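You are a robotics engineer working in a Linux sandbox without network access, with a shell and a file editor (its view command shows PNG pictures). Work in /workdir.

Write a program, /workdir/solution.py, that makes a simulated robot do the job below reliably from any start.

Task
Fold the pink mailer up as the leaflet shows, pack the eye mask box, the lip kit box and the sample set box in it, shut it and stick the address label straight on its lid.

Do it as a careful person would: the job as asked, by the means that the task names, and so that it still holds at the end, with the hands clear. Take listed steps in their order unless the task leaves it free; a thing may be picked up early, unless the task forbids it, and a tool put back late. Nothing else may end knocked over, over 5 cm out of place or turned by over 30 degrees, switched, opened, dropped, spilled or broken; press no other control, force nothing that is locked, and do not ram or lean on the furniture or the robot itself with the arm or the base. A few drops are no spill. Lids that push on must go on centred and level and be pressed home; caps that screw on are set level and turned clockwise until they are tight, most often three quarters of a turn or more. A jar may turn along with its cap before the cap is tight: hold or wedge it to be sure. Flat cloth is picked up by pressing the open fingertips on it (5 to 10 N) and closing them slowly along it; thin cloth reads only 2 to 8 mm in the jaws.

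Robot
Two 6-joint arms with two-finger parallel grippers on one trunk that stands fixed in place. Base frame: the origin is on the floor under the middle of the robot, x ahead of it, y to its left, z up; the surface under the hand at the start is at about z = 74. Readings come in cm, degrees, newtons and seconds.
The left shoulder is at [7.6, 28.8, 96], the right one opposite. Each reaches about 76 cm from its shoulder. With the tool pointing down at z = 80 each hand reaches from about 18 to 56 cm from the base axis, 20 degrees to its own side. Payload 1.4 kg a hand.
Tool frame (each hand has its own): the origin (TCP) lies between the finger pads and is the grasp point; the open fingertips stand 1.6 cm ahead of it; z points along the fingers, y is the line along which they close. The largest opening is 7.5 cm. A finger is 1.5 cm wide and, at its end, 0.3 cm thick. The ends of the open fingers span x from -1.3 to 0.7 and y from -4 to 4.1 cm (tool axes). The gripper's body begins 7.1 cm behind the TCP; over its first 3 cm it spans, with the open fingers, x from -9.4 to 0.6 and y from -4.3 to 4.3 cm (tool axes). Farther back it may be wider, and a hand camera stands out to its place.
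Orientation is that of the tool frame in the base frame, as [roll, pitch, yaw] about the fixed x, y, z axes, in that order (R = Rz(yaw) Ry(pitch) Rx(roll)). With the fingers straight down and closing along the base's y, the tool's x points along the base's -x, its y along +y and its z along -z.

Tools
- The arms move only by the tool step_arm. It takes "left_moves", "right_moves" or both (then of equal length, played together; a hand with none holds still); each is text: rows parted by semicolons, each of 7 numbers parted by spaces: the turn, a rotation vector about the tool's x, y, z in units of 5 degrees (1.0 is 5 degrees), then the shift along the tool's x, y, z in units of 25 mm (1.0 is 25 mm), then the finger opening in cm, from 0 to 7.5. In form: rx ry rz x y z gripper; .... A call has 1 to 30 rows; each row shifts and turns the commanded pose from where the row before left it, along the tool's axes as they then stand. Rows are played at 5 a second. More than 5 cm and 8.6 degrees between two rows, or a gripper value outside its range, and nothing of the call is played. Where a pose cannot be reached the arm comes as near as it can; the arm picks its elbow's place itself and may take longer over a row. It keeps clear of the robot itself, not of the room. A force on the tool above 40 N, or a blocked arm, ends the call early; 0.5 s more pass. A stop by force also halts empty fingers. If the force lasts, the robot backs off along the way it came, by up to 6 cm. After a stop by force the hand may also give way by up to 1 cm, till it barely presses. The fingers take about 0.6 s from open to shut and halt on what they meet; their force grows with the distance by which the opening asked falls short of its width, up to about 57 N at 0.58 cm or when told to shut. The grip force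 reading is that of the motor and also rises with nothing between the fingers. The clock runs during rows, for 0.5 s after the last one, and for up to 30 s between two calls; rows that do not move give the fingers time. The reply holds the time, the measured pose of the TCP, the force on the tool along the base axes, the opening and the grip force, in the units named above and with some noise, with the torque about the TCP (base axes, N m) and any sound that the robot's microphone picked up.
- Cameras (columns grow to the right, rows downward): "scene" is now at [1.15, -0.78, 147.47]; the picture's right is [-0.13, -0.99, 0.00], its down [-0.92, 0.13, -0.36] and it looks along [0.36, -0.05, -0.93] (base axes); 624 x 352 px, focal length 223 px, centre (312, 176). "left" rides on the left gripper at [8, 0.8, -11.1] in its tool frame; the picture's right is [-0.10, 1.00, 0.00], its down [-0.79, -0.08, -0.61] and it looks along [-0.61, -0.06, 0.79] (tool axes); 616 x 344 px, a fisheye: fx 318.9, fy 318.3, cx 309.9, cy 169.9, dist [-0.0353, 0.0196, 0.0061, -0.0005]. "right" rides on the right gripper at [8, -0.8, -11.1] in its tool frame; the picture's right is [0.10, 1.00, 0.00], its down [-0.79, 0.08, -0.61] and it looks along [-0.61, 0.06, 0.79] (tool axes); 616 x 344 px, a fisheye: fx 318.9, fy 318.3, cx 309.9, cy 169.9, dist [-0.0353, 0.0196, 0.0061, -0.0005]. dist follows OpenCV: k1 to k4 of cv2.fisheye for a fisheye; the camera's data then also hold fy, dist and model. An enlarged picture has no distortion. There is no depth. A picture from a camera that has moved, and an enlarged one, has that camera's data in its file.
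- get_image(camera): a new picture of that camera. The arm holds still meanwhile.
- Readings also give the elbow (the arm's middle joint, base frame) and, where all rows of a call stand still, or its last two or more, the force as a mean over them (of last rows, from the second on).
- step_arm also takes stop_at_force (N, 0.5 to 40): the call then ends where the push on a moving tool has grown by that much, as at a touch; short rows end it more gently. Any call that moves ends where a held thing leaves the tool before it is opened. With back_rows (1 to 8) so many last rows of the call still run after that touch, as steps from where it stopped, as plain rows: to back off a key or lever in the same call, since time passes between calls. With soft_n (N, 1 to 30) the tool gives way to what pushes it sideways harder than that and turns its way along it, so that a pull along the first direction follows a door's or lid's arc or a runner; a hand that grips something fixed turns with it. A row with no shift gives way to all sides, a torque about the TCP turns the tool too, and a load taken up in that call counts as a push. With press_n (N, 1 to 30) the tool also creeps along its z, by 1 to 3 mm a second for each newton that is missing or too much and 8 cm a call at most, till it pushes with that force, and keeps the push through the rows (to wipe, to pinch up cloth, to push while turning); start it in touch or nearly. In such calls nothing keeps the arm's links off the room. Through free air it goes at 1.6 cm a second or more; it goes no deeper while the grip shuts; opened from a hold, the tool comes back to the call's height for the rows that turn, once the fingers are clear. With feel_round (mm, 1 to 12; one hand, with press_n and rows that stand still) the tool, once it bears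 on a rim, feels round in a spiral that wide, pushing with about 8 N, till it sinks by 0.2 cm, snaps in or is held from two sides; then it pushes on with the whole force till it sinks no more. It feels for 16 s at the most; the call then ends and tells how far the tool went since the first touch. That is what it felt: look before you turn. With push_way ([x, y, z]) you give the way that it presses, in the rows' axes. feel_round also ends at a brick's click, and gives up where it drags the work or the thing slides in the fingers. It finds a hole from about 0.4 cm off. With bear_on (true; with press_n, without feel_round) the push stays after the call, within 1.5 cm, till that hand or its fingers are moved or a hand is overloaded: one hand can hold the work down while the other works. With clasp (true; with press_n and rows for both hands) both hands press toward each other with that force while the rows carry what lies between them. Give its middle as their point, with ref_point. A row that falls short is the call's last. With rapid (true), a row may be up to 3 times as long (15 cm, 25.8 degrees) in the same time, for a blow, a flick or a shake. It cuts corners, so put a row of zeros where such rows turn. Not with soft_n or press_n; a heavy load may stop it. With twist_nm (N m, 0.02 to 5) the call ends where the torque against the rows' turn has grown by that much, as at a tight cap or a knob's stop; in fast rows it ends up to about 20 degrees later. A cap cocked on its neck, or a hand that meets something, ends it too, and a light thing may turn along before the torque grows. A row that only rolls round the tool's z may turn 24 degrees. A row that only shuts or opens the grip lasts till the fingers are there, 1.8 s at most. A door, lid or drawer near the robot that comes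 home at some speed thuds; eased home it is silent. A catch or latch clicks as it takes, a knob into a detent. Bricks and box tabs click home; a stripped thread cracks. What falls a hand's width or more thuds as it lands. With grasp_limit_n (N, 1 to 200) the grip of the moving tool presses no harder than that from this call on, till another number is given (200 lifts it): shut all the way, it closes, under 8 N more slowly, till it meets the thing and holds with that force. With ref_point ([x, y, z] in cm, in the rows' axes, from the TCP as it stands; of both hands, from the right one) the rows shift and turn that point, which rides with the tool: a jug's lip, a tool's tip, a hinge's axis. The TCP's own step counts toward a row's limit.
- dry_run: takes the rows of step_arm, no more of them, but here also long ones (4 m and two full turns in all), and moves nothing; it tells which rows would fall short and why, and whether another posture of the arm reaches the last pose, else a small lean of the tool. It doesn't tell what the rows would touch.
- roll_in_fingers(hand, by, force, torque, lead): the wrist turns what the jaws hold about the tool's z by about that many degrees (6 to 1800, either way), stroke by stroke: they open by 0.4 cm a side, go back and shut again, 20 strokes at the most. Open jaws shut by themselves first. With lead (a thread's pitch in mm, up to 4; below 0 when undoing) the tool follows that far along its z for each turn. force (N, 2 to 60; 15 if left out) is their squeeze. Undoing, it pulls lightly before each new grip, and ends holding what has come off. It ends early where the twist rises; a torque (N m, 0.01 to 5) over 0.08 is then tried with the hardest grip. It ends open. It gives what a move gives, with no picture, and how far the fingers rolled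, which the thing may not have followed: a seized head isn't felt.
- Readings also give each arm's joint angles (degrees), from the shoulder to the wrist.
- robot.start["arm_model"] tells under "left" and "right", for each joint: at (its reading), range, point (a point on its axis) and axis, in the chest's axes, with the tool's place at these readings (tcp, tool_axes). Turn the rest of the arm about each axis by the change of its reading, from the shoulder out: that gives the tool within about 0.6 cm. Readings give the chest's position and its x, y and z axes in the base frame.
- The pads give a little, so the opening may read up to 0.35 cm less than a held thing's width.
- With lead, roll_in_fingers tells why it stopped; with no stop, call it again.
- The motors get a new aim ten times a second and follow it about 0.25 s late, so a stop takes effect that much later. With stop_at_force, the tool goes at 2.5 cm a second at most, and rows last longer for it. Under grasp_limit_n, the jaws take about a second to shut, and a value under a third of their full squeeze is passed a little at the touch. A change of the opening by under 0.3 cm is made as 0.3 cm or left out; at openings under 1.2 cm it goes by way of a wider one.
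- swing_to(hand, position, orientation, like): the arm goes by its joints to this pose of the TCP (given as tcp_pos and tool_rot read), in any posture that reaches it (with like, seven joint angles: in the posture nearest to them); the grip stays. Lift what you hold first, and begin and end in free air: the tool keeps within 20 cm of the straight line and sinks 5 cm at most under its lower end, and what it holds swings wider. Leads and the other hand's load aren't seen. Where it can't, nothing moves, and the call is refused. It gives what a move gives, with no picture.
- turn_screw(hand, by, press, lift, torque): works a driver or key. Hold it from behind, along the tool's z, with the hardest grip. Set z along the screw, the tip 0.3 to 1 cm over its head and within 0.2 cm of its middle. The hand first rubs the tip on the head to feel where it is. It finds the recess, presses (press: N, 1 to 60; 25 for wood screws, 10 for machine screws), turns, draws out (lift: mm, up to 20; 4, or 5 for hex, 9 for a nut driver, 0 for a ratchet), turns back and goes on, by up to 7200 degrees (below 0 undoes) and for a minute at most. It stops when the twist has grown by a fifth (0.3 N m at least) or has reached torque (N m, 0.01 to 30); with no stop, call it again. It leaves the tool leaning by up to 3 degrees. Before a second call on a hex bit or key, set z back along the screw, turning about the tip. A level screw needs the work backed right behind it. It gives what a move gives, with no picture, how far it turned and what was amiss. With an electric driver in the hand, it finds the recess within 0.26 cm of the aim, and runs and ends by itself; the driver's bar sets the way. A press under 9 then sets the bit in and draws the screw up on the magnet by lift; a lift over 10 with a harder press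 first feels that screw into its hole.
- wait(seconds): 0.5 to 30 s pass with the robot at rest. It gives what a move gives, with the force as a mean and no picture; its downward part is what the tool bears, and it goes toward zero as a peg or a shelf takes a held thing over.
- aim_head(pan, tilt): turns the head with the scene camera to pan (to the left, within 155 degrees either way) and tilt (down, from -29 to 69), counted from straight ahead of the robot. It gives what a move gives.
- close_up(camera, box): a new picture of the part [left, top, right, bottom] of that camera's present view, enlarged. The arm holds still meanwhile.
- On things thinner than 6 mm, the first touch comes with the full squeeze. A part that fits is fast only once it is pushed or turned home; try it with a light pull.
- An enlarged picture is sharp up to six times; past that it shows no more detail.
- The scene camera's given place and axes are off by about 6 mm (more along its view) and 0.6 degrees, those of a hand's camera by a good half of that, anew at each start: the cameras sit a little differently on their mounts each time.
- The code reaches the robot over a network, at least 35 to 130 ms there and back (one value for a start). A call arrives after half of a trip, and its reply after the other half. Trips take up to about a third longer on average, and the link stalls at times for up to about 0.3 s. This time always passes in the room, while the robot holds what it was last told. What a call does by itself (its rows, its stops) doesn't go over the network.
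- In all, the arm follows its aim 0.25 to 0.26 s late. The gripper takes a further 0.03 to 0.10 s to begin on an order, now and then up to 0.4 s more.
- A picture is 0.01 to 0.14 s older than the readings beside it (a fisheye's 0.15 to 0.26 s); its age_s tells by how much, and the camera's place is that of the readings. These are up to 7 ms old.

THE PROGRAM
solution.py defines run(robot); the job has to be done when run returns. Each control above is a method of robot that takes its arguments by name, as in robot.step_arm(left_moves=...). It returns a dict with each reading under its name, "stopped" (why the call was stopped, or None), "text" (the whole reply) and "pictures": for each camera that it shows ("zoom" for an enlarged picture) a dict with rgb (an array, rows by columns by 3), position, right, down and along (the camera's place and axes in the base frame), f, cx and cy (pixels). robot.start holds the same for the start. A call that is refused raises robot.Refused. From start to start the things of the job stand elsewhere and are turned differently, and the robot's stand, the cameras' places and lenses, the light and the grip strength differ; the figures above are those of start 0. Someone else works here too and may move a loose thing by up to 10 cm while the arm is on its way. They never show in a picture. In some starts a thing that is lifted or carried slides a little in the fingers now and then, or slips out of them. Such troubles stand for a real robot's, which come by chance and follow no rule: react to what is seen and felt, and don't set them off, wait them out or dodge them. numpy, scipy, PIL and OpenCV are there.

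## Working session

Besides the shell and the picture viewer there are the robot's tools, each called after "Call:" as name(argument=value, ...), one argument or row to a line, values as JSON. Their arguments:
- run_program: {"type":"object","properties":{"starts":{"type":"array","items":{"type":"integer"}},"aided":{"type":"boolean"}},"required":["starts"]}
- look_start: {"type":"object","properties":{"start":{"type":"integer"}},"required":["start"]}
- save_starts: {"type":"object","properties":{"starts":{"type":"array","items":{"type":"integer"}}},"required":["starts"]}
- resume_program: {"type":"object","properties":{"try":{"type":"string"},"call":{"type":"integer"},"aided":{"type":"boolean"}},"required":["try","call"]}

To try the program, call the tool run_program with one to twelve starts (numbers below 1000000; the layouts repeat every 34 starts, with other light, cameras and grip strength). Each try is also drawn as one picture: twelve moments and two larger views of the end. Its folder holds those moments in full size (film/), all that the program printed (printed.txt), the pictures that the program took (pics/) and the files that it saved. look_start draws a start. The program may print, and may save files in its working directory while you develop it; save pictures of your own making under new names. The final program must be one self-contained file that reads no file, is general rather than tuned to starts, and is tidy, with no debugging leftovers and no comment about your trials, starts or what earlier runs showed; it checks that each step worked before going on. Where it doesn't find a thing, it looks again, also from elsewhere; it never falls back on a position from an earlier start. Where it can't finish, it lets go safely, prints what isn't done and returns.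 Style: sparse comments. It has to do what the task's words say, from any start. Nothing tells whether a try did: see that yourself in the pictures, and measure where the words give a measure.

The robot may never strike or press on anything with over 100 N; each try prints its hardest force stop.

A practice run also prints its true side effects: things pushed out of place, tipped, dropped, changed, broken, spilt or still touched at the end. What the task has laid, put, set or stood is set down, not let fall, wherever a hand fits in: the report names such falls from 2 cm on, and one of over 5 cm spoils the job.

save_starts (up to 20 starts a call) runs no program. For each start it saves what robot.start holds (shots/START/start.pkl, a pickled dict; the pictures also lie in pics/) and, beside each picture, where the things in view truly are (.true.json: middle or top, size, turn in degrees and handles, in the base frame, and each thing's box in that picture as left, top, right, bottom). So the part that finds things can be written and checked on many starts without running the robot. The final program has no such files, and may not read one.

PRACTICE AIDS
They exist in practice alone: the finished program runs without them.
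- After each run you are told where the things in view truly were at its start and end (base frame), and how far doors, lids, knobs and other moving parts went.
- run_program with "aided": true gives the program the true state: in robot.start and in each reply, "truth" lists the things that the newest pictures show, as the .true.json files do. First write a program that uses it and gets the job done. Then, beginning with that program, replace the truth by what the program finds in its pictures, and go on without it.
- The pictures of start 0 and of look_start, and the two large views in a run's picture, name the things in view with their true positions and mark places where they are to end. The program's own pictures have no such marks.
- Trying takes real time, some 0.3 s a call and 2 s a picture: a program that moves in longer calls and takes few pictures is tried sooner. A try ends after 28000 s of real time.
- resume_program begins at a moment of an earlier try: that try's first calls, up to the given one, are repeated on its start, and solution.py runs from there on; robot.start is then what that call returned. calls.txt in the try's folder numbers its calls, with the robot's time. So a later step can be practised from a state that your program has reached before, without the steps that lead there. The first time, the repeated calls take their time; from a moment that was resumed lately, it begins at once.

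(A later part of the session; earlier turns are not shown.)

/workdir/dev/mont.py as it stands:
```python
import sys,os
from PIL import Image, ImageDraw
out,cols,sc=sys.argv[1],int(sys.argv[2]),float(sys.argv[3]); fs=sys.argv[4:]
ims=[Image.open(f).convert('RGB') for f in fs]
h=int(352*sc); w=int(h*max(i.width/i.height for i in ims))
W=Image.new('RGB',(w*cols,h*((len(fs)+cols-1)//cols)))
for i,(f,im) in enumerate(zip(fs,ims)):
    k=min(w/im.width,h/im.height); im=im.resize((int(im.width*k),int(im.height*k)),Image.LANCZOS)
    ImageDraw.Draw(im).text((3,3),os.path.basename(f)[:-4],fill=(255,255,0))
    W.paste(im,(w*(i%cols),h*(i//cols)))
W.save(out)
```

```bash
cd /workdir && cat src/h_walls.py; wc -l src/*.py
```

```text
def ear_pose(m, angle, lean, grip=0, radius=2.4, height=2.9, slope=None, finger=0):
    """Fingers pointing at the back right ear's crease along the slope, their tips where it would be at that angle."""
    R, (c, s) = m.bent(earBR=angle if slope is None else slope).frame("earBR"), cs(lean)
    point = m.bent(earBR=angle).on("earBR", 8.98 + radius, 5.9 + height)
    return at(point, tool(R @ V(-c, -s, 0), R[:, 2]), grip, finger)


def scoop_pose(m, lean, angle, radius, slope=82):
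    return ear_pose(m, angle, lean, 4, radius, slope=slope, finger=-1)


def handle_pose(m, angle, wall, grip=0):
    return ear_pose(m.bent(back=wall), angle, 34, grip, height=3.6)


def side_tool(m, side, tilt, lean):
    """Fingers closing across a side wall, pointing inward by the tilt and towards the lid by the lean."""
    (c, s), (cl, sl) = cs(tilt), cs(lean)
    return tool(m.R @ V(-side * s * cl, sl, -c * cl), m.R @ V(-c, 0, side * s))


def front_pose(m, angle, grip, off=0.0):
    """The left hand's pinch of the front wall from above."""
    m = m.bent(front=angle)
    R, (c, s) = m.frame("front"), cs(32)
    return at(m.on("front", -4.5, -9.7, CARD / 2 + off), tool(R @ V(s, c, 0), R[:, 2]), grip)


def choose_places(job):
    """Shift the working places so that the blank and the left hand stay clear of the feeder, leaflet and wall."""
    blocks, blank = job.fixtures(), job.m

    def blank_room(shift):
        job.shift = shift
        rims = np.vstack([job.place(36, 1, -113).rim(), job.place(39, 1, -96).bent(back=60).rim()])
        return min(distance(blocks, rims).min(), 2.5) + shift @ (0.5, 0.15)

    def hand_room(y):
        m = Mailer.lying(39, y, -88, blank.angles).bent(back=88)
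        return 0.1 * y + sum(min(*[job.left.clearance(job.left.joints_for(pose)[0], blocks, 0) for pose in way], 2.0)
                             for way in (flap_approach(m, -1), back_ear_way(m, -1)[:6]))

    job.shift = max((V(x, y) for x in (0, -1, -2) for y in range(0, -9, -1)), key=blank_room)
    job.left_y = max(range(-4, -17, -2), key=hand_room)
    print("   places", job.shift, job.left_y)  #D


def drag_places(m, goal):
    return [m.towards(goal, share) for share in np.linspace(0, 1, 2 + int(apart(m, goal) / 3))]


def plan_scoop(job, goal):
    """The right hand's lean and the left hand's hold for taking the blank to the goal by its ear, or None."""
    m, things, arm = job.m, job.things(), job.right
    places = drag_places(m, goal)
    room = [distance(things, place.rim()).min() for place in places]
    if min(room) < min(1.0, room[0], room[-1]) - 0.3 or not on_table(job, m(16, 8.8), 1):
        return None
    for lean in (0, -8, 8, -15):
        poses = [scoop_pose(m, lean, *p) for p in ((0, 7), (56, 5.4), (3, 7, 48), (42, 2.4, 45))]
        way = [poses[0].moved(6 * Z), *poses, *[ear_pose(place, 45, lean) for place in places]]
        if arm.rate(way, things, floor=1.0) < 1.0:
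            continue
        joints = [arm.joints_for(pose)[0] for pose in poses]
        if max(q[2] for q in joints[:2]) > STIFF_ELBOW:
            continue
        for point in (m(u, v, CARD) for u, v in ((-4, 5), (-7, 5), (-4, 8.8), (-11, 3))):
            for tilt, swing in ((12, 8), (12, -30), (20, 0), (3, 0)):
                hold = at(point, ori(bearing(point - job.left.points[0]) + swing, tilt), 7)
                if all(job.left.rate([hold, hold.moved(8 * Z)], things, q, 1.5) > 1.5 for q in joints):
                    return lean, hold
    return None


def shove_blank(job):
    m, goal = job.m, job.place(36, -2, -100)
    edges = ((19, 5.5, Y), (19, -5.5, -Y), (22.4, 3, X), (22.4, -3, X), (7.7, 26, X), (13.5, 19.3, X), (3.5, 29.3, Y),
             (4, -12.1, -Y), (10, -11.9, -Y), (14.4, -8.5, X), (14.4, 8.5, X))
    contacts = [(m(k * u, v), m.R @ (normal * (k, 1, 1))) for u, v, normal in edges for k in (-1, 1)]
    place = shove(job, m, goal, contacts, m.rim(), 14.5, job.things())
    if not place:
        raise Failed("the blank cannot be brought within reach")
    job.m = m.placed(place.centre, place.R)
    job.look(shift=2, spin=8, half=42)


def scoop(job, lean, hold):
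    """Lift the back right ear off the table and pinch it, while the left hand holds the blank; False if that missed."""
    rig, arm, left, planned = job.rig, job.right, job.left, job.m
    over = scoop_pose(planned, lean, 0, 7)
    rig.go(left, hold.moved(8 * Z).freely(), hold.moved(3 * Z))
    rig.go(arm, over.moved(6 * Z).freely(), over.moved(3 * Z), over.moved(3 * Z))
    if job.look(dict(earBR=2 + planned["earBR"] / 2), arm) > 2.5:
        return False
    m, hold = job.m, hold.carried(planned, job.m)
    inward = -m.R[:, 0]

    def tip(*place):
        return scoop_pose(m, lean, *place)

    rig.move({left: [hold.moved(Z), hold, hold.pushing(-16 * Z)], arm: [tip(0, 7).moved(1.3 * Z)]}, speed=0.7)
    if m["earBR"] < 14:
        down, edge = tip(-0.5, 6.44), tip(-0.5, 5.44)
        rig.go(arm, down, down.pushing(-4 * Z), edge.pushing(-3 * Z), edge.pushing(6 * inward - 2.5 * Z), speed=0.7)
        rig.go(arm, *[tip(a, 5.44).pushing(6 * (cs(a / 2)[0] * inward - cs(a / 2)[1] * Z)) for a in range(4, 57, 4)])
        peek(job, arm, "lifted")  #D
        rig.go(arm, tip(45, 6.2), tip(25, 8, 65), speed=2)
    rig.go(arm, tip(3, 7, 48), speed=2)
    rig.go(arm, tip(4, 4.5, 48), tip(15, 3.2, 48), tip(42, 2.4, 45), speed=1)
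    rig.go(arm, *[ear_pose(m, 45, lean, grip, finger=-1) for grip in (3, 2, 1)], *[ear_pose(m, 45, lean)] * 3)
    rig.go(left, hold.moved(Z), hold.moved(8 * Z), left.rest)
    job.m = m.bent(earBR=42)
    print("   scooped", lean, arm.opening)  #D
    return PINCHED < arm.opening < 1


def release(job, *arms, opening=3.0, back=8.0):
    """Open the fingers of the hands that are down where they are, and draw them back."""
    poses = {arm: arm.pose.opened(max(opening, arm.opening)) for arm in arms if arm.tip()[2] < TABLE + 18}
    if poses:
        job.rig.move({arm: [pose] * 3 + [pose.back(back)] for arm, pose in poses.items()}, grasp_limit_n=200)


def fetch_blank(job):
    """Bring the flat blank to the working place; ends with its back right ear in the right hand."""
    rig, arm, goal = job.rig, job.right, job.place(36, 1, -113).bent(earBR=42)
    job.park(job.left, arm)
    job.look(half=42)
    for _ in range(8):
        for _ in range(12):
            plan = plan_scoop(job, goal)
            if plan:
                break
            shove_blank(job)
        if plan and scoop(job, *plan):
            lean = plan[0]
            rig.go(arm, *[ear_pose(m.bent(back=6), 45, lean) for m in drag_places(job.m, goal)], ear_pose(goal, 42, lean), speed=2)
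            job.m = goal
            if arm.opening > PINCHED and job.look() < 3:
                m = job.m
                rig.go(arm, *[ear_pose(m, 42, lean, 1.5)] * 2, handle_pose(m, 42, 0, 1.5), *[handle_pose(m, 42, 0)] * 4)
                if arm.opening > PINCHED:
                    return
        release(job, arm, back=4)
        job.park(job.left, arm)
        job.m = job.m.bent(earBR=min(job.m["earBR"], 12))
        job.look(dict(earBR=8), half=42)
    raise Failed("the blank could not be picked up")


def take_stock(job):
    """Let go of the mailer and see how its walls and ears have sprung back."""
    release(job, job.left, job.right, opening=4)
    job.park(job.left, job.right)
    job.m = Mailer.lying(*job.m.t[:2], job.m.yaw, job.m.angles).bent(front=42, back=42)
    job.look(dict(front=12, back=12), shift=2, spin=8, half=42)
    job.look(dict(front=3, back=4, lid=2, earBR=10, earFR=8, earBL=8, earFL=8), half=42)


def regain_ear(job):
    """Take the back right ear again where it stands."""
    rig, arm, m, wall = job.rig, job.right, job.m, job.m["back"]
    if wall < 16:
        return fetch_blank(job)
    wide = handle_pose(m, max(m["earBR"], 42 - wall / 3), wall, 5.5)
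    rig.go(arm, wide.back(7).freely(), wide, speed=2)
    rig.go(arm, wide.opened(2), *[wide.opened(0)] * 4)
    print("   ear again", arm.opening)  #D


def crease_back_wall(job):
    """Fold the back wall well over by its ear and keep it there, so that it will stand by itself."""
    rig, arm = job.rig, job.right

    def sweep(wall):
        m = first.towards(last, np.clip((wall - 20) / 70, 0, 1))
        return handle_pose(m, np.interp(wall, (0, 60, 90, 115), (42, 22, 10, 0)), wall)

    for _ in range(4):
        first, last = job.m, job.place(38, 0, -80)
        if arm.opening > PINCHED:
            rig.go(arm, *[sweep(wall) for wall in (*range(10, 141, 10), 145) if wall > first["back"]])
            see(job, "over")  #D
            rig.call("wait", seconds=25)
            rig.go(arm, *map(sweep, range(140, 79, -10)))
            job.m = last.bent(back=80, earBR=14)
        print("   creased", arm.opening)  #D
        if arm.opening > PINCHED:
            return
        take_stock(job)
        regain_ear(job)
    raise Failed("the back wall could not be creased")


def catch_front_wall(job):
    """Lean the back wall back till the floor tips up, take the front wall and set the floor down again."""
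    rig, left, right = job.rig, job.left, job.right
    first, last = job.m, job.place(39, 1, -102)
    leaning = [handle_pose(first.towards(last, t), 14 + 10 * t, 80 - 40 * t) for t in np.linspace(0, 1, 6)]
    rig.go(right, *leaning, speed=2, spin=4)
    if right.opening < PINCHED:
        return False
    job.m = last.placed(last.centre, turn(-26 * last.R[:, 0]) @ last.R).bent(back=66, earBR=24)
    job.look(dict(back=6, lid=3, front=2 + last["front"] / 4, wingR=8), lift=1.2)
    tipped = job.m
    wide = front_pose(tipped, 30, 7, -1.5)
    rig.go(left, wide.back(6).moved(6 * Z).freely(), wide.back(6), wide, speed=2)
    rig.go(left, *[front_pose(tipped, 30, *p) for p in ((5, -1), (3, -0.5), (1, 0), (0, 0), (0, 0), (0, 0))])
    print("   front", left.opening)  #D
    if left.opening < PINCHED:
        release(job, left, opening=7)
        job.park(left)
        rig.go(right, *leaning[::-1], speed=2, spin=4)
        job.m = first
        return False
    flat, shares = job.place(39, 1, -96), np.linspace(0, 1, 8)
    rig.move({left: [front_pose(tipped.towards(flat, t), 30 + 62 * t, 0) for t in shares],
              right: [handle_pose(last.towards(flat, t), 24, 40 + 50 * t, 1.5) for t in shares]}, together=True)
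    job.m = flat.bent(back=75, earBR=15)
    release(job, right, back=6)
    job.park(right)
    see(job, "lowered")  #D
    return left.opening > PINCHED


def regain_front_wall(job):
    """Pinch a front wall that has sprung back half way, and bring it upright to the working place."""
    rig, left, m, angle = job.rig, job.left, job.m, job.m["front"]
    rig.go(left, front_pose(m, angle, 5).back(7).freely(), front_pose(m, angle, 5), speed=2)
    rig.go(left, front_pose(m, angle, 2), *[front_pose(m, angle, 0)] * 4)
    print("   front regained", left.opening)  #D
    if left.opening < PINCHED:
        return False
    job.m = job.place(42, 0, -99)
    rig.go(left, *[front_pose(m.towards(job.m, t), angle + (92 - angle) * t, 0) for t in np.linspace(0, 1, 8)], speed=1.5)
    return left.opening > PINCHED


def raise_front_wall(job):
    """Ends with the left hand holding the front wall upright and the floor down on the table."""
    rig, left = job.rig, job.left
    for _ in range(5):
        if regain_front_wall(job) if job.m["front"] > 32 else catch_front_wall(job):
            rig.go(left, left.goal.pushing(-6 * Z), speed=1)
            rig.go(left, left.pose.opened(0), *[left.pose.opened(1.5)] * 3)
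            job.m = job.m.bent(front=68)
            job.look(dict(front=8, back=8, lid=1, earBR=10, wingR=8))
            m = job.m = job.m.bent(front=90)
            rig.go(left, front_pose(m, 85, 1.5), *[front_pose(m, 91, 0)] * 4, front_pose(m, 91, 0).pushing(-3 * Z))
            print("   front again", left.opening)  #D
            if left.opening > PINCHED:
                return
        take_stock(job)
        if job.m["front"] <= 32:
            regain_ear(job)
            crease_back_wall(job)
    raise Failed("the front wall could not be raised")


def back_ear_way(m, side):
    """Poses in which a fingertip pushes a back ear right round; low down where the wall is loose, or it would open."""
    name, loose, outward = "earB" + "LR"[side > 0], m["back"] < 82, side * m.R[:, 0]
    m = m.bent(back=63) if loose else m
    way = [at(m.bent(**{name: a}).on(name, side * 12.4, 7.5 if loose else 8.3, -0.35),
              side_tool(m, side, 45, np.interp(a, (0, 130), (18 * (side < 0), 42))), 0) for a in (-20, *range(0, 166 if loose else 196, 15))]
    return [way[0].moved(5 * outward + 5 * Z).freely(), way[0].moved(3 * outward), *way]


def front_ear_way(m, side):
    def tip(angle):
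        c, s = cs(angle)
        height, tilt, lean = (3.8, 20, np.interp(angle, (0, 120), (10, 0))) if side > 0 else (4.6, 35, 16)
        return at(m(side * (9 + 3.6 * c + 0.4 * s), -5.9 + 3.6 * s - 0.6 * c, height), side_tool(m, side, tilt, lean), 0)

    return [tip(-30).moved(8 * Z).freely(), tip(-30).moved(3 * Z), *map(tip, range(-30, 181, 15))]


def push_ear(job, side, way, seconds):
    rig, arm = job.rig, job.arm(side)
    rig.go(arm, *way[:3])
    rig.go(arm, *way[3:], speed=2)
    see(job, "ear", (4 * side, 0, 3), 20)  #D
    rig.call("wait", seconds=float(seconds))
    rig.go(arm, *way[:6:-1], way[7].moved(5 * side * job.m.R[:, 0] + 7 * Z))


def fold_ears(job, side, enough, holds=(1, 1)):
    """Push the back and the front ear of a side round; the longer (s) they are held, the less they spring back."""
    back, front = "earB" + "LR"[side > 0], "earF" + "LR"[side > 0]
    for seconds in (holds, np.maximum(holds, 12), (20, 20)):
        if min(job.m[back], job.m[front]) >= enough:
            return
        if job.m[back] < enough:
            loose = job.m["back"] < 82
            push_ear(job, side, back_ear_way(job.m, side), seconds[0] + 9 * loose)
            job.m = job.m.bent(back=61 if loose else job.m["back"], **{back: 82})
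        if job.m[front] < enough:
            push_ear(job, side, front_ear_way(job.m, side), seconds[1])
            job.m = job.m.bent(**{front: 88})
        job.park(job.arm(side))
        job.look({"front": 2, "back": 5, "lid": 1, "wingR": 5, back: 12, front: 12}, half=28)
    if min(job.m[back], job.m[front]) < enough - 10:
        raise Failed("an ear does not stay folded")


def pull_back_wall(job):
    """Pinch the back right ear from above and pull its wall upright; it falls back less far than before."""
    rig, arm, m = job.rig, job.right, job.m

    def ear(wall, grip, angle=90):
        return at(m.bent(back=wall, earBR=angle).on("earBR", 12.18, 9.1), side_tool(m, 1, 0, 35 + 0.4 * (wall - 90)), grip)

    wide = ear(m["back"], 5, m["earBR"])
    rig.go(arm, wide.back(8).freely(), wide)
    rig.go(arm, ear(m["back"], 2), *[ear(m["back"], 0)] * 4, grasp_limit_n=200)
    print("   back ear", arm.opening)  #D
    if arm.opening > PINCHED:
        rig.go(arm, *[ear(wall, 0) for wall in (*np.linspace(m["back"], 94, 5), 94)])
        see(job, "pulled", (4, 0, 3), 20)  #D
        rig.go(arm, *[ear(84, 0)] * 2)
        job.m = m.bent(back=76)
    release(job, arm, back=7)
    job.look(dict(front=2, back=5, earBR=8, earFR=6))


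def clamp_ears(job):
    """Pinch both right ears lightly, drag the back one down till its wall is upright and grip; False if it is not."""
    rig, arm, m = job.rig, job.right, job.m

    def both(wall, grip):
        """Only the last centimetre of the fingers grips, so their tips have to be in the gap between the ears."""
        point = m.bent(back=wall, earBR=90).on("earBR", 14.42 + job.overlap, 7.2)
        return at(point, side_tool(m, 1, 0, 22 + 0.4 * (wall - 77)), grip)

    wall = m["back"]
    wide = both(wall, 6).moved(2.5 * max(cs(m["earBR"])[0], 0) * m.R[:, 0])
    rig.go(arm, wide.back(9).freely(), wide)
    rig.settle(arm, both(wall, 1.5))
    start = arm.goal
    # The first touch on thin card is often harder than asked for.
    for opening in (1.5, 1.9, 1.3, 1.7, 2.1, 1.4, 1.8, 2.2, 1.6, 2.0):
        rig.go(arm, *[start.opened(opening)] * 3, grasp_limit_n=4)
        rig.go(arm, *[start.opened(0)] * 7, grasp_limit_n=1)
        print("   both ears", arm.opening, arm.squeeze)  #D
        if arm.squeeze < 9:
            break
    for _ in range(9):
        short = 87 - job.m["back"]
        if abs(short) < 2.5 or wall > 106 or not PINCHED < arm.opening < DOUBLE:
            break
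        wall += np.sign(short) * np.clip(0.7 * abs(short) + 4 * (wall == m["back"]), 3, 10)
        rig.go(arm, *[both(wall, 0).moved(start.p - both(m["back"], 0).p)] * 2, speed=0.5)
        job.look(dict(back=5, lid=0.5), shift=0.3, spin=1)
    print("   dragged", arm.opening, arm.squeeze, wall)  #D
    rig.go(arm, *[arm.goal] * 5, grasp_limit_n=200)
    print("   clamped", arm.opening, m.local(arm.tip()))  #D
    return PINCHED < arm.opening < DOUBLE and 83 < job.m["back"] < 91


def clamp_walls(job):
    """With the left hand on the front wall, get both walls upright in one pinch of the right hand."""
    for _ in range(7):
        fold_ears(job, 1, 66)
        if job.m["back"] < 72:
            pull_back_wall(job)
        if job.m["back"] < 69:
            continue
        if clamp_ears(job):
            release(job, job.left, opening=2)
            job.park(job.left)
            job.m = job.m.bent(earBR=88, earFR=88)
            if walls_upright(job):
                return
            regain_walls(job)
        else:
            release(job, job.right, back=9)
            job.overlap += -0.25 if job.overlap > 0.1 else 0.7
            job.m = job.m.bent(back=min(job.m["back"], 75))
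            job.look(dict(front=2, back=6, earBR=8, earFR=6))
    raise Failed("the back wall could not be set upright")


def walls_upright(job):
    """Whether the right hand still has both ears; a wall that it has lost springs far back."""
    job.m = job.m.bent(front=89)
    job.look(dict(front=13, back=4, lid=1), spin=5)
    return job.right.opening > PINCHED and job.m["front"] > 80 and job.m["back"] > 81


def regain_walls(job):
    """Begin again at the front wall; the next pinch of the ears goes farther onto the one that was lost."""
    job.overlap = np.clip(job.overlap + 0.2 * (job.m["front"] <= 80) - 0.25 * (job.m["back"] <= 81), -0.05, 0.9)
    take_stock(job)
    raise_front_wall(job)


   129 src/a_geo.py
   354 src/b_arm.py
    86 src/c_view.py
   170 src/d_model.py
   245 src/e_fit.py
    82 src/e_gcartons.py
    82 src/e_hlabel.py
    33 src/e_iroom.py
   141 src/f_job.py
    53 src/g_ashove.py
   146 src/g_cartons.py
   396 src/h_walls.py
   114 src/i_sides.py
   188 src/j_lid.py
   217 src/k_label.py
     1 src/y_run.py
    32 src/z_run.py
  2469 total
```

```bash
cd /workdir && cat dev/q.py | head -40; python dev/q.py 3 0.8 109_114:f052 f056 f059 f062 f065 f068; cat src/b_arm.py
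```

```text
# usage: q.py cols scale run:call run:fNNN ...  -> m1.png
import sys,os
sys.argv, a = sys.argv[:1], sys.argv[1:]
exec(open('/workdir/dev/env.py').read())
fs=[]; run=None
for t in a[2:]:
    if ':' in t: run,t=t.split(':'); run=run.replace('_','_start') if 'start' not in run else run
    fs.append(f"runs/{run}/fit{int(t[1:]):03d}.jpg" if t[0]=='f' else picfile(run,int(t)))
os.system(f"cd /workdir; python dev/mont.py m1.png {a[0]} {a[1]} "+" ".join(fs))
class Arm:
    """Kinematics of one arm, with the errors between its readings and its true pose."""
    USED = [0, 1, 3, 4, 5, 6]
    # joint zeros, mount of the arm, mount of the camera (degrees, cm)
    SPREAD = V(1.2, 1.2, 1.2, 1.8, 1.3, 2.2, .3, .3, .3, .6, .6, .05, .3, .3, .3, .25, .25, .25)
    SAG = V(0, 0.09, 0.15, 0.25, 0.45, 0)
    FRICTION = V(0.3, 0.7, 0.45, 0.45, 0.45, 0.35)
    STIFFNESS = V(1.4, 1.4, 1.4, 0.175, 0.175, 0.175)
    HAND = V(*[(x, y, -8.6, 1.5) for x in (-7.9, -4.4, -0.9) for y in (-3, 0, 3)], (-4.4, 0, -13, 3.3),
             (-4.4, 0, -17, 3.3), (-3, 0, -5, 2.5), (1.5, 0, -13.5, 1), (5, 0, -12.7, 1), (8.5, 0, -12, 1.9))
    FINGER = V((0, 0.2, 1.1, 0.5), (-0.7, 0.4, -0.8, 1.1), (-1.6, 0.6, -3, 1.7))
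    # The spheres round the hand that the robot keeps off its own body, y in openings; the last one is the camera.
    GUARD = np.vstack([np.linspace(a, b, 6) for a, b in (
        ((-3.8, 0, -18.4, 4.3), (-6.7, 0, -8.6, 5.4)), ((-6.7, 0, -8.6, 5.4), (-2.3, 0, -8.2, 5.2)),
        ((-2, -0.5, -6, 4.2), (0, -0.5, 0.9, 1.5)), ((-2, 0.5, -6, 4.2), (0, 0.5, 0.9, 1.5)),
        ((0, 0, -14, 2.5), (8.6, 0, -12.5, 2.5)))])

    def __init__(self, name, start):
        model, chest = start["arm_model"][name], V(*start["chest position"])
        self.name = name
        self.side = 1 if name == "left" else -1
        self.zero = np.array(model["at"])[self.USED]
        self.limits = np.array(model["range"])[self.USED]
        self.points = np.array(model["point"])[self.USED] + chest
        self.axes = np.array([unit(model["axis"][i]) for i in self.USED])
        self.tcp = model["tcp"] + chest
        u, _, vt = np.linalg.svd(np.array(model["tool_axes"]).T)
        self.tool = u @ vt
        self.error = np.zeros(len(self.SPREAD))
        self.q = self.zero.copy()
        self.read(start)
        self.sync(self.read_p, self.read_R)
        self.grip = float(np.clip(self.opening, 0, 7.5))
        self.adrift = False
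        self.other = None
        self.rest = at(V(24, 42 * self.side, 100), ori(20 * self.side), 7.5).freely()

    def forward(self, q):
        R, t, points, axes = np.eye(3), np.zeros(3), [], []
        for axis, point, angle in zip(self.axes, self.points, q - self.zero):
            points.append(R @ point + t)
            axes.append(R @ axis)
            Q = turn(axis * angle)
            t = t + R @ (point - Q @ point)
            R = R @ Q
        return R @ self.tcp + t, R @ self.tool, np.array(points), np.array(axes)

    def inverse(self, p, R, q=None, margin=0.0):
        """Joint angles for a pose and how far they miss it."""
        if q is None:
            heading = self.axes[0, 2] * bearing(p - 24 * R[:, 2] - self.points[0])
            q = V(heading, 35, 110, 20, 90, 0)
        for _ in range(40):
            p1, R1, points, axes = self.forward(q)
            miss = np.r_[p - p1, 20 * cv2.Rodrigues(R @ R1.T)[0].ravel()]
            if np.linalg.norm(miss) < 0.005:
                break
            J = np.r_[np.cross(axes, p1 - points).T, 20 * axes.T]
            step = np.degrees(np.linalg.solve(J.T @ J + 0.3 * np.eye(6), J.T @ miss))
            step *= min(1, 20 / np.abs(step).max())
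            q = np.clip(q + step, self.limits[:, 0] + margin, self.limits[:, 1] - margin)
            q[2] = max(q[2], 22)
        return q, float(np.linalg.norm(miss))

    def sag(self, q):
        p, R, points, axes = self.forward(q)
        masses = ((points[1:3].mean(0), 2, 0.9), (points[2:4].mean(0), 3, 1.2),
                  (points[4], 4, 0.4), (p - 11 * R[:, 2], 6, 0.9))
        torque = np.zeros(6)
        for centre, joints, kg in masses:
            torque[:joints] -= 0.098 * kg * np.cross(axes, centre - points)[:joints, 2]
        return self.SAG * (torque - V(0, 7, 0, 0, 0, 0))

    def true_pose(self, q, error=None):
        e = self.error if error is None else error
        p, R = self.forward(q + e[:6] + self.sag(q))[:2]
        Q = turn(e[9:12])
        return self.points[0] + e[6:9] + Q @ (p - self.points[0]), Q @ R

    def joints_for(self, pose, near=None):
        """Joint readings at which the hand truly has this pose, and by how much it falls short."""
        e, Q = self.error, turn(self.error[9:12])
        p = self.points[0] + Q.T @ (pose.p - self.points[0] - e[6:9])
        q, miss = self.inverse(p, Q.T @ pose.R, None if near is None else near + e[:6], -5.0)
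        q = q - e[:6] - self.sag(q)
        return q, miss + np.maximum(0, np.maximum(self.limits[:, 0] + 1.5 - q, q - self.limits[:, 1] + 1.5)).sum()

    def links(self, q):
        """Spheres (centres, radii) along the forearm, the wrist, the hand, its fingers and its camera."""
        p, R, points, _ = self.forward(q)
        hand = p + V((-3.8, 0, -18.4), (-4.4, 0, -9), (-3, 0, -5), TIP, (0, 0, -14), (8.5, 0, -12)) @ R.T
        ends = ((points[2], 6.0, points[3], 6.0), (points[3], 4.7, points[4], 4.7), (hand[0], 4.3, hand[1], 5.3),
                (hand[2], 3.0, hand[3], 0.0), (hand[4], 1.5, hand[5], 1.5))
        spheres = np.vstack([np.linspace(np.r_[a, r], np.r_[b, s], 7) for a, r, b, s in ends])
        return spheres[:, :3], spheres[:, 3]

    def hull(self, q, grip=None):
        """Spheres (centres, radii) that fill the arm from its elbow on; with the fingers if their opening is given."""
        p, R = self.true_pose(q)
        points, hand = self.forward(q)[2], self.HAND
        if grip is not None:
            hand = np.vstack([hand, *[(self.FINGER + (0, grip / 2, 0, 0)) * (1, k, 1, 1) for k in (-1, 1)]])
        arm = np.vstack([np.linspace(points[2], points[3], 6), np.linspace(points[3], points[4], 3)])
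        return np.vstack([arm, p + hand[:, :3] @ R.T]), np.r_[np.full(len(arm), 4.0), hand[:, 3]]

    def outline(self):
        """Spheres (centre, radius) that cover the whole arm as it stands."""
        points = self.forward(self.q)[2]
        upper = np.linspace(np.r_[points[1], 5.5], np.r_[points[2], 7.5], 7)
        return np.vstack([upper, np.c_[self.links(self.q)]])

    def clearance(self, q, blocks, grip=None):
        centres, radii = self.hull(q, grip)
        return (distance(blocks, centres) - radii).min() if blocks else np.inf

    def gap(self, q, other_q):
        (a, r), (b, s) = self.links(q), self.other.links(other_q)
        return (np.linalg.norm(a[:, None] - b, axis=2) - r[:, None] - s).min()

    def room(self, q, grip):
        """How far the arm stays from the trunk, its own upper arm, the table and the ends of its joints' ranges."""
        p, R, points, _ = self.forward(q)
        centres, radii = self.links(q)
        guard = p + (self.GUARD[:, :3] * (1, grip, 1)) @ R.T
        trunk = distance([TRUNK], np.vstack([centres[:14], guard])) - np.r_[radii[:14] + 1, self.GUARD[:, 3]]
        upper = np.linalg.norm(np.linspace(points[1], points[2], 12) - guard[-1], axis=1) - 7.5
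        table = (centres[:, 2] - radii - TABLE)[np.r_[0:21, 28:35]]
        # The force reading runs wild where the elbow is all but shut.
        joints = min(*(q - self.limits[:, 0]), *(self.limits[:, 1] - q), self.limits[2, 1] - 9 - q[2])
        return min(trunk.min(), upper.min(), table.min(), joints / 3)

    def rate(self, poses, blocks=(), other_q=None, floor=0.0):
        """The least room along the poses; below zero where they are out of reach. It stops at the floor."""
        q, worst = None, np.inf
        for pose in poses:
            q, miss = self.joints_for(pose, q)
            worst = min(worst, self.room(q, pose.grip or 0), self.clearance(q, blocks)) if miss < 0.1 else -miss
            if other_q is not None:
                worst = min(worst, self.gap(q, other_q))
            if worst < floor:
                break
        return worst

    def read(self, reply):
        self.read_p = V(*reply[self.name + "_tcp_pos"])
        self.read_R = Rotation.from_euler("xyz", reply[self.name + "_tool_rot"], degrees=True).as_matrix()
        self.q = self.inverse(self.read_p, self.read_R, np.array(reply[self.name + "_joint angles"])[self.USED], -5.0)[0]
        self.opening, self.squeeze = reply[self.name + "_opening"], reply[self.name + "_gripper_force"]
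        self.force = V(*reply[self.name + "_contact_force"])

    def sync(self, p, R):
        self.sent = (p, R)
        self.aim = self.inverse(p, R, self.q, -5.0)[0]
        self.lead, self.push = np.zeros(6), np.zeros(3)

    @property
    def pose(self):
        return Pose(*self.true_pose(self.q), self.opening)

    @property
    def goal(self):
        return Pose(*self.true_pose(self.aim), self.grip, self.push)

    def tip(self, finger=0):
        p, R, opening = self.pose[:3]
        return p + R @ (TIP + finger * opening / 2 * Y)

    def counts(self, way, speed, spin):
        """How many steps each leg of the way takes."""
        legs = zip([self.goal, *way], way)
        return [int(np.ceil(max(np.linalg.norm(b.p - a.p) / speed, np.linalg.norm(rotvec(a.R.T @ b.R)) / spin,
                                np.linalg.norm(b.push - a.push) / 3.5, 0.5) - 0.02)) for a, b in legs]

    def plan(self, way, counts, blocks):
        """Evenly spaced steps along the way: joint readings, opening and push."""
        last, q, out = self.goal, self.aim, []
        for pose, count in zip(way, counts):
            pose = pose._replace(grip=last.grip) if pose.grip is None else pose
            if pose.free:
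                out += self.travel(q, last.grip, pose, blocks)
                last, q = pose, out[-1][0]
                continue
            swing = rotvec(last.R.T @ pose.R)
            for k in np.arange(1, count + 1) / count:
                q, miss = self.joints_for(Pose(last.p + k * (pose.p - last.p), last.R @ turn(k * swing)), q)
                if miss > 3.0:
                    raise Failed(f"the {self.name} hand cannot reach {np.round(pose.p)}")
                out.append((np.clip(q, self.limits[:, 0] + 1.5, self.limits[:, 1] - 1.5),
                            last.grip + k * (pose.grip - last.grip), last.push + k * (pose.push - last.push)))
            last = pose
        return out

    def sweep(self, stops):
        """Joint angles, a row apart, straight from stop to stop."""
        out = []
        for q, end in zip(stops, stops[1:]):
            hands = [self.forward(q + k * (end - q))[:2] for k in np.linspace(0, 1, 9)]
            fastest = max(max(np.linalg.norm(b[0] - a[0]) / 3.6, np.linalg.norm(rotvec(a[1].T @ b[1])) / 6.5)
                          for a, b in zip(hands, hands[1:]))
            out += list(np.linspace(q, end, int(8 * fastest) + 2)[1:])
        return out

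    def travel(self, q, grip, pose, blocks):
        """Steps that take the joints from q to the pose, higher up where something is in the way."""
        low, high = self.limits[:, 0] + 1.5, self.limits[:, 1] - 1.5
        end, miss = self.joints_for(pose)
        if miss > 3.0:
            raise Failed(f"the {self.name} hand cannot reach {np.round(pose.p)}")
        end, wide = np.clip(end, low, high), max(grip, pose.grip)

        def spare(joints):
            return min(self.clearance(joints, blocks, wide), self.gap(joints, self.other.aim), self.room(joints, wide) + 1.5)

        def raised(joints, height, back):
            p, R = self.forward(joints)[:2]
            return self.inverse(p + height * Z - back * R[:, 2], R, joints, 4.0)[0]

        def routes():
            yield []
            for height, back in ((6, 0), (3, 6), (13, 0), (12, 8), (22, 0)):
                up, down = raised(q, height, back), raised(end, height, back)
                yield from ([down], [up], [up, down], [up, self.joints_for(self.rest)[0], down])

        enough, best = min(2.5, spare(q) - 0.2, spare(end) - 0.2), (-np.inf, None)
        for vias in routes():
            path = self.sweep([q, *vias, end])
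            best = max(best, (min(map(spare, path)), path), key=lambda option: option[0])
            if best[0] >= enough:
                break
        grips = np.linspace(grip, pose.grip, len(best[1]) + 1)[1:]
        return [(joints, opening, np.zeros(3)) for joints, opening in zip(best[1], grips)]

    def rows(self, steps):
        """Rows for step_arm; each joint is led by its friction and by the push that it has to give."""
        out = []
        for q, grip, push in steps:
            p, R, points, axes = self.forward(q)
            torque = np.cross(axes, p + R @ TIP - points) / 100 @ np.c_[push, self.push]
            give, before = (torque / self.STIFFNESS[:, None]).T
            self.lead = np.clip(self.lead + 4 * (q - self.aim) + give - before, -self.FRICTION, self.FRICTION)
            p, R = self.forward(np.clip(q + self.lead + give, self.limits[:, 0] + 0.5, self.limits[:, 1] - 0.5))[:2]
            p0, R0 = self.sent
            swing, shift = rotvec(R0.T @ R), R0.T @ (p - p0)
            part = 1 / max(1, np.linalg.norm(swing) / 8.5, np.linalg.norm(shift) / 4.9)
            p, R = p0 + part * R0 @ shift, R0 @ turn(part * swing)
            row = np.r_[part * swing / 5, part * shift / 2.5, np.clip(grip, 0, 7.5)]
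            out.append(" ".join(f"{x:.4f}" for x in row))
            self.sent, self.aim, self.grip, self.push = (p, R), q, grip, push
        return "; ".join(out)


class Rig:
    """The robot, moved and read in true coordinates."""
    HEAD_SPREAD = V(.45, .45, .7, .45, .45, .45)

    def __init__(self, robot):
        self.robot = robot
        self.left, self.right = (Arm(name, robot.start) for name in HANDS)
        self.arms = {"left": self.left, "right": self.right}
        self.left.other, self.right.other = self.right, self.left
        self.obstacles = list
        self.head_error = np.zeros(6)
        self.scene = robot.start["pictures"]["scene"]
        self.reply = robot.start
        self.clicks = 0

    def call(self, name, **args):
        self.reply = getattr(self.robot, name)(**args)
        for arm in self.arms.values():
            if arm.name + "_tcp_pos" in self.reply:
                arm.read(self.reply)
        return self.reply

    def move(self, ways, speed=3.0, spin=6.5, together=False, **options):
        """Play the ways {arm: [poses]}; speed in cm and spin in degrees a row. together: pose for pose in step."""
        for arm, way in ways.items():
            if arm.adrift and way[0].free:
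                self.resync(arm)
        counts = {arm: arm.counts(way, speed, spin) for arm, way in ways.items()}
        if together:
            counts = dict.fromkeys(ways, np.max(list(counts.values()), 0))
        plans = {arm: arm.plan(way, counts[arm], self.obstacles()) for arm, way in ways.items()}
        count, done = max(map(len, plans.values())), 0
        plans = {arm: steps + steps[-1:] * (count - len(steps)) for arm, steps in plans.items()}
        while done < count:
            idle = {arm: [(arm.aim, arm.grip, arm.push)] * 2 for arm in self.arms.values() if arm not in plans}
            reply = self.play({arm: steps[done:done + 30] for arm, steps in plans.items()}, **options)
            short = re.search(r"out of reach[^:]*: row (\d+)", reply["text"])
            if not reply["stopped"]:
                for arm in plans if short else ():
                    self.resync(arm)
                if max(map(float, re.findall(r"short by ([\d.]+) cm", reply["text"])), default=0) > 2.5:
                    return False
                done += int(short[1]) if short else 30
                continue
            if idle:
                self.play(idle)
            slip = re.search(r"row (\d+)[^:]*: the held thing left", reply["text"])
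            if not slip:
                return False
            done += max(int(slip[1]) - 1, 1)
        return True

    def play(self, plans, **options):
        reply = self.call("step_arm", **{arm.name + "_moves": arm.rows(steps) for arm, steps in plans.items()}, **options)
        self.clicks += reply["text"].count("click")
        # A stop sets the commands of both hands to their readings.
        for arm in self.arms.values() if reply["stopped"] else ():
            arm.sync(arm.read_p, arm.read_R)
            arm.adrift = True
        return reply

    def go(self, arm, *way, **options):
        return self.move({arm: way}, **options)

    def grip(self, arm, opening, limit=200):
        """Work the fingers alone and wait for them."""
        self.play({arm: [(arm.aim, opening, arm.push)] * 2}, grasp_limit_n=limit)
        return arm.opening

    def settle(self, arm, pose):
        """Go to a pose in free air and take out what the joints' friction leaves of the way."""
        self.go(arm, pose)
        for _ in range(2):
            miss = pose.p + pose.R @ TIP - arm.tip()
            if np.linalg.norm(miss) > 0.15:
                self.go(arm, arm.goal.moved(0.6 * miss))

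    def resync(self, arm):
        """Command the present pose outright, since rows only add to a command that is no longer known exactly."""
        p, R = arm.forward(arm.q)[:2]
        arm.sync(p, R)
        try:
            self.call("swing_to", hand=arm.name, position=p.tolist(), like=np.insert(arm.q, 2, 0).tolist(),
                      orientation=Rotation.from_matrix(R).as_euler("xyz", degrees=True).tolist())
            arm.adrift = False
        except self.robot.Refused:
            arm.adrift = True

    def hand_view(self, arm):
        return View(self.call("get_image", camera=arm.name)["pictures"][arm.name], self, arm)

    def scene_view(self, centre=None, half=None):
        """The whole scene, or an enlargement that spans half (cm) to each side of the centre."""
        if centre is None:
            self.scene = self.call("get_image", camera="scene")["pictures"]["scene"]
            return View(self.scene, self)
        whole = View(self.scene, self)
        reach = self.scene["f"] * half / ((centre - whole.eye) @ whole.axes[2]) * whole.size / whole.size[0]
        middle = np.clip(whole.px(centre), reach, whole.size - reach)
        box = np.r_[middle - reach, middle + reach].astype(int).tolist()
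        return View(self.call("close_up", camera="scene", box=box)["pictures"]["zoom"], self)
```

View /workdir/m1.png

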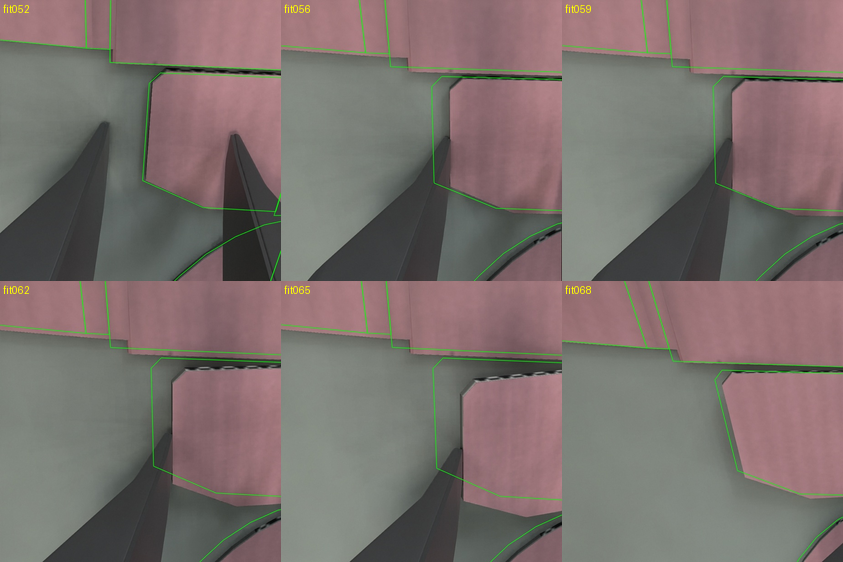

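```bash
cd /workdir && for r in 105_start24 108_start114 108_start118; do echo == $r; grep -n -B2 -A2 "STOP" runs/$r/log.txt | cut -c1-330 | head -24; done; cat src/y_run.py | head -5; ls dev; sed -n 1,200p dev/dbg.py 2>/dev/null | head -150
```

```text
== 105_start24
== 108_start114
== 108_start118
STEPS = [survey, choose_places, clear_cartons, fetch_blank, crease_back_wall, raise_front_wall, clamp_walls, left_side, right_side, pack, fold_wings, tuck_in, stick_label]
base.py
body.py
body2.py
calfit.pkl
clear.py
dbg.py
draw.py
dry.py
dryall.sh
e.py
e034.py
e035.py
e1.py
env.py
ex.sh
final.sh
final_106.py
fit.py
geo.py
lab_set.py
last.sh
lay.py
layouts.py
lg.sh
lib.py
log.sh
mk.sh
model.py
mont.py
p.py
q.py
src_090
src_105
src_old
sub.py
sum.sh
sv.py
t.py
t2.py
t3.py


import pickle, json, time, traceback
np.set_printoptions(suppress=True,linewidth=200,precision=2)
TRUE={"front wall":"front","back wall":"back","lid":"lid","tuck flap":"tuck"}
for s_,k_ in (("left","L"),("right","R")):
    for a_,b_ in (("outer wall","outer"),("wall top","top"),("inner wall","inner"),("front ear","earF"),("back ear","earB"),("lid wing","wing")): TRUE[s_+" "+a_]=b_+k_
def things(r):
    t=r.get("truth") or []
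    return t.get("things",[]) if isinstance(t,dict) else t
def truth(r):
    out={}
    for t in things(r):
        if "now" in t and t["name"][12:] in TRUE: out[TRUE[t["name"][12:]]]=t["now"]
        if t["name"]=="pink mailer": out["M"]=(t["centre"],t["yaw"],t["tilt"])
    if "M" in out:
        c,yaw=V(*out["M"][0]),out["M"][1]
        for t in things(r):
            n=TRUE.get(t["name"][12:],""); w={"B":"back","F":"front"}.get(n[3:4])
            if n[:3]=="ear" and w not in out and out.get(n,0)>80 and "centre" in t:
                p=(V(*t["centre"])-c)@rz(yaw); out[w+"~"]=round(bearing((abs(p[1])-5.9,p[2]))-40.6)
    return out
def draw(view,m,color=(0,255,0),im=None):
    if im is None: im=np.ascontiguousarray(view.pic["rgb"][:,:,::-1]).copy()
    for i,n in enumerate(NAMES):
        poly=np.array(PANELS[n][3]); pts=np.concatenate([np.linspace(a,b,8) for a,b in zip(poly,np.roll(poly,-1,0))])
        P=np.c_[pts,np.full(len(pts),0.15)]@m.Rs[i].T+m.ts[i]
        if ((P-view.eye)@view.axes[2]).min()<0.5: continue
        cv2.polylines(im,[np.round(view.px(P)*8).astype(np.int32)],True,color,1,cv2.LINE_AA,3)
    return im
class Fake:
    def __init__(s,start): s.start=start
def dump(obj,path,robot):
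    class P(pickle.Pickler):
        def persistent_id(s,o):
            if o is robot: return "robot"
            if isinstance(o,type) and globals().get(o.__name__) is o: return o.__name__
    P(open(path,"wb")).dump(obj)
def load(path,robot):
    class U(pickle.Unpickler):
        def persistent_load(s,n): return robot if n=="robot" else globals()[n]
    return U(open(path,"rb")).load()
def save(job,name):
    r=job.rig; reply=r.reply; r.reply=dict(reply); dump((job,NCALL[0]),name+".pkl",r.robot); r.reply=reply
    print("SAVED",name,"call",NCALL[0],"t",r.reply.get("time_s"))
def restore(robot,path):
    job,NCALL[0]=load(path,robot); return job
NCALL=[0]; LAST={}; label_droop=[None]
_call=Rig.call
STD=("time_s","left_","right_","left joints","right joints","chest","head pan")
def _logged(self,name,**a):
    NCALL[0]+=1; r=_call(self,name,**a)
    if name in("get_image","close_up"):
        if (a.get("camera")=="scene") or not LAST: LAST.clear()
        LAST.update(truth(r))
    else:
        LAST.clear()
        for l in r["text"].split("\n"):
            if l and not l.startswith(STD+("stops so far",)): print("   NOTE",NCALL[0],l[:260])
    return r
Rig.call=_logged
def tell(job,arm,tag="",finger=0):
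    g=arm.goal; off=TIP+finger*g.grip/2*Y
    print(f"   {tag} [{NCALL[0]}] {arm.name} tip",job.m.local(arm.tip(finger)),"goal",job.m.local(g.p+g.R@off),"F",arm.force@job.m.R,"open",arm.opening)
def brief(t): return " ".join(f"{k}={x}" for k,x in sorted(t.items()) if k=="M" or abs(x)>2).replace(", ",",").replace(".0 "," ")
def see(job,tag="",uvz=(0,5,3),half=32):
    v=job.rig.scene_view(job.m(*uvz),half); print("   SEE",NCALL[0],tag,brief(truth(job.rig.reply))); return v
def peek(job,arm,tag=""):
    v=job.rig.hand_view(arm); print("   PEEK",NCALL[0],tag,brief(truth(job.rig.reply))); return v
def seen(job,views,fit,known,free):
    m=fit.mailer; t=dict(LAST); M=t.pop("M",None); free=free or {}
    err=f"err {m.t[:2]-M[0][:2]} {wrap(m.yaw-M[1]):.0f} z{M[0][2]-74.1:.1f} tilt{M[2]}" if M else ""
    print(f"   LOOK {NCALL[0]} ({m.t[0]:.1f},{m.t[1]:.1f},{m.yaw:.0f}) moved {(m.t-known.t)[:2].round(1)} {wrap(m.yaw-known.yaw):.0f} share {fit.share:.2f}/{fit.count}",err,
          " ".join(f"{k}={m[k]:.0f}/{t[k]:.0f}" if k in t else f"{k}={m[k]:.0f}" for k in free),"|",brief({k:x for k,x in t.items() if k not in free and abs(x-m.angles.get(k,0))>4}))
    cv2.imwrite(f"fit{NCALL[0]:03d}.jpg",np.hstack([cv2.resize(draw(v,m),(624,352)) for v in views]))
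def ltruth(job): return [(t["centre"],t["yaw"],t["tilt"]) for t in things(job.rig.reply) if t["name"]=="address label"]
_print=print; LOGF=[None]
def print(*a,**k):
    if LOGF[0]: _print(*a,**k,file=LOGF[0],flush=True)
    if not LOGF[0] or str(a[0]).startswith(("FAILED","DONE")): _print(*a,**k)
def drive(robot,first=None,last=None,path=None):
    LOGF[0]=open("log.txt","w")
    job=restore(robot,path) if path else Job(robot); names=[s.__name__ for s in STEPS]
    for step in STEPS[names.index(first) if first else 0:names.index(last)+1 if last else None]:
        print("STEP",step.__name__)
        try: step(job)
        except Exception as e:
            print("FAILED",step.__name__,repr(e),"call",NCALL[0],[f"{f.name}:{f.lineno}" for f in traceback.extract_tb(e.__traceback__)][-4:]); save(job,"failed")
            try: see(job,"failed")
            except Exception: pass
            return job
        save(job,step.__name__)
    print("DONE")
    return job
def dlabel(v,l,c=(0,255,0),im=None):
    if im is None: im=np.ascontiguousarray(v.pic["rgb"][:,:,::-1]).copy()
    cv2.polylines(im,[np.round(v.px(np.array([l(a*3.5,b*4.75) for a,b in ((1,1),(1,-1),(-1,-1),(-1,1))]))*8).astype(np.int32)],True,c,1,cv2.LINE_AA,3); return im
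def lseen(job,v,l,share,exp=None):
    print("   LABEL",NCALL[0],l.centre,round(bearing(l.R[:,0]),1),"share",round(share,2),*(["off",(l.centre-exp.centre)@exp.R,label_droop[0]] if exp else []),ltruth(job))
    if v: cv2.imwrite(f"fit{NCALL[0]:03d}.jpg",dlabel(v,l))
def spy(job,arm,point,half=6,tag=""):
    rig=job.rig; whole=rig.hand_view(arm); reach=319*half/np.linalg.norm(point-whole.eye)*whole.size/whole.size[1]
    mid=np.clip(whole.px(point),reach,whole.size-reach); box=np.r_[mid-reach,mid+reach].astype(int).tolist()
    v=View(rig.call("close_up",camera=arm.name,box=box)["pictures"]["zoom"],rig,arm); o=arm.other
    print("   SPY",NCALL[0],tag,"tip",job.m.local(o.tip()),"goal",job.m.local(o.goal.p+o.goal.R@TIP),"open",o.opening,brief(truth(rig.reply)))
    im=draw(v,job.m); p,R=o.pose[:2]
    for k in(-1,1):
        P=p+V((0.6,k*o.opening/2,-3),(0.6,k*o.opening/2,1.6),(-0.5,k*o.opening/2,1.6),(-3.9,k*o.opening/2,-2))@R.T
        cv2.polylines(im,[np.round(v.px(P)*8).astype(np.int32)],False,(0,255,255),1,cv2.LINE_AA,3)
    cv2.imwrite(f"fit{NCALL[0]:03d}.jpg",im); return v
```

```bash
cd /workdir && for r in 105_start24 108_start114 108_start118; do echo == $r; awk '/STEP fetch_blank/,/STEP crease/' runs/$r/log.txt | cut -c1-250 ; done; sed -n 40,70p runs/108_start114/calls.txt | cut -c1-200
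```

```text
== 105_start24
STEP fetch_blank
   LOOK 44 (33.9,8.3,-119) moved [-0. -0.] 0 share 0.81/223 err [-0.47 -0.35] 1 z0.0 tilt0  | 
   LOOK 48 (33.9,8.3,-119) moved [-0. -0.] 0 share 0.72/222 err [-0.49 -0.37] 1 z0.0 tilt0 earBR=0/0 | 
   PEEK 52 lifted M=([34.5,8.8,74.1],-119.0,0)
   NOTE 55 stopped in row 4 (right hand): the force on the tool passed its limit at 40 N (the readings are from after the stop); the commanded pose is now the measured one
   scooped 0 0.0
   LOOK 63 (34.0,8.4,-119) moved [0.1 0.1] 0 share 0.78/216 err [-0.52 -0.32] 0 z0.1 tilt0 earBR=6 | 
   LOOK 67 (34.0,8.3,-119) moved [-0. -0.] 0 share 0.70/216 err [-0.54 -0.36] 0 z0.1 tilt0 earBR=3/-0 | 
   PEEK 71 lifted M=([34.5,8.8,74.1],-119.0,0) earBR=51.9
   NOTE 74 stopped in row 4 (right hand): the force on the tool passed its limit at 40 N (the readings are from after the stop); the commanded pose is now the measured one
   scooped 0 0.22
   LOOK 79 (36.1,1.4,-114) moved [0.1 0.4] -1 share 0.74/172 err [-0.37 -0.27] 0 z0.1 tilt0  | 
SAVED fetch_blank call 80 t 144.4
STEP crease_back_wall
== 108_start114
STEP fetch_blank
   LOOK 44 (37.6,5.2,-127) moved [-0. -0.] -0 share 0.84/232 err [-0.99 -0.34] -0 z0.0 tilt0  | 
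   LOOK 48 (37.6,5.1,-127) moved [-0. -0.] 0 share 0.63/201 err [-0.99 -0.35] -0 z0.0 tilt0 earBR=0/0 | 
   PEEK 52 lifted M=([38.6,5.5,74.1],-127.0,0)
   NOTE 55 stopped in row 5 (right hand): the force on the tool passed its limit at 40 N (the readings are from after the stop); the commanded pose is now the measured one
   scooped 0 0.0
   LOOK 63 (37.7,5.2,-127) moved [0.1 0.1] 0 share 0.86/237 err [-1.01 -0.29] -0 z0.1 tilt0 earBR=7/0 | 
   LOOK 67 (37.7,5.2,-127) moved [-0. -0.] 0 share 0.61/201 err [-1.02 -0.29] 0 z0.1 tilt0 earBR=4/0 | 
   PEEK 71 lifted M=([38.7,5.6,74.1],-126.0,0)
   NOTE 74 stopped in row 5 (right hand): the force on the tool passed its limit at 40 N (the readings are from after the stop); the commanded pose is now the measured one
   scooped 0 0.0
   LOOK 82 (37.8,5.3,-127) moved [0.1 0.1] 0 share 0.88/243 err [-1.02 -0.32] -1 z0.1 tilt0 earBR=9/-0 | 
   LOOK 86 (37.8,5.2,-127) moved [-0. -0.] 0 share 0.62/206 err [-1.03 -0.36] -1 z0.1 tilt0 earBR=2/-0 | 
   PEEK 90 lifted M=([38.8,5.6,74.1],-126.0,0) earBR=51.0
   scooped 0 0.23
   LOOK 97 (36.2,1.1,-114) moved [0.2 0.1] -1 share 0.76/172 err [-1.01 -0.32] -1 z0.1 tilt0  | 
SAVED fetch_blank call 98 t 186.4
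STEP crease_back_wall
== 108_start118
STEP fetch_blank
   LOOK 51 (37.5,1.1,-109) moved [ 0. -0.] 0 share 0.84/228 err [-0.97 -0.65] -1 z0.0 tilt0  | 
   LOOK 55 (37.5,1.1,-109) moved [-0. -0.] -0 share 0.65/217 err [-0.98 -0.7 ] -1 z0.0 tilt0 earBR=0/0 | 
   PEEK 59 lifted M=([38.4,1.8,74.1],-108.0,0) earBR=26.4
   NOTE 62 stopped in row 4 (right hand): the force on the tool passed its limit at 40 N (the readings are from after the stop); the commanded pose is now the measured one
   scooped 0 0.21
   LOOK 67 (36.3,1.3,-113) moved [0.3 0.3] -0 share 0.69/160 err [-0.87 -0.57] -1 z0.1 tilt0  | 
SAVED fetch_blank call 68 t 124.5
STEP crease_back_wall
40 71.2 s step_arm
41 72.2 s step_arm
42 74.2 s step_arm
43 77.0 s step_arm
44 77.0 s close_up
45 81.6 s step_arm
46 85.0 s step_arm
47 85.1 s close_up
48 85.2 s get_image
49 87.9 s step_arm
50 90.5 s step_arm
51 93.9 s step_arm
52 94.0 s get_image
53 95.5 s step_arm
54 96.7 s step_arm
55 98.1 s step_arm
56 99.0 s step_arm
57 101.0 s step_arm
58 107.1 s step_arm
59 108.7 s step_arm
60 109.5 s swing_to
61 110.2 s swing_to
62 114.1 s step_arm
63 114.1 s close_up
64 118.9 s step_arm
65 122.5 s step_arm
66 122.5 s close_up
67 122.6 s get_image
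68 125.4 s step_arm
69 127.8 s step_arm
70 131.2 s step_arm
```

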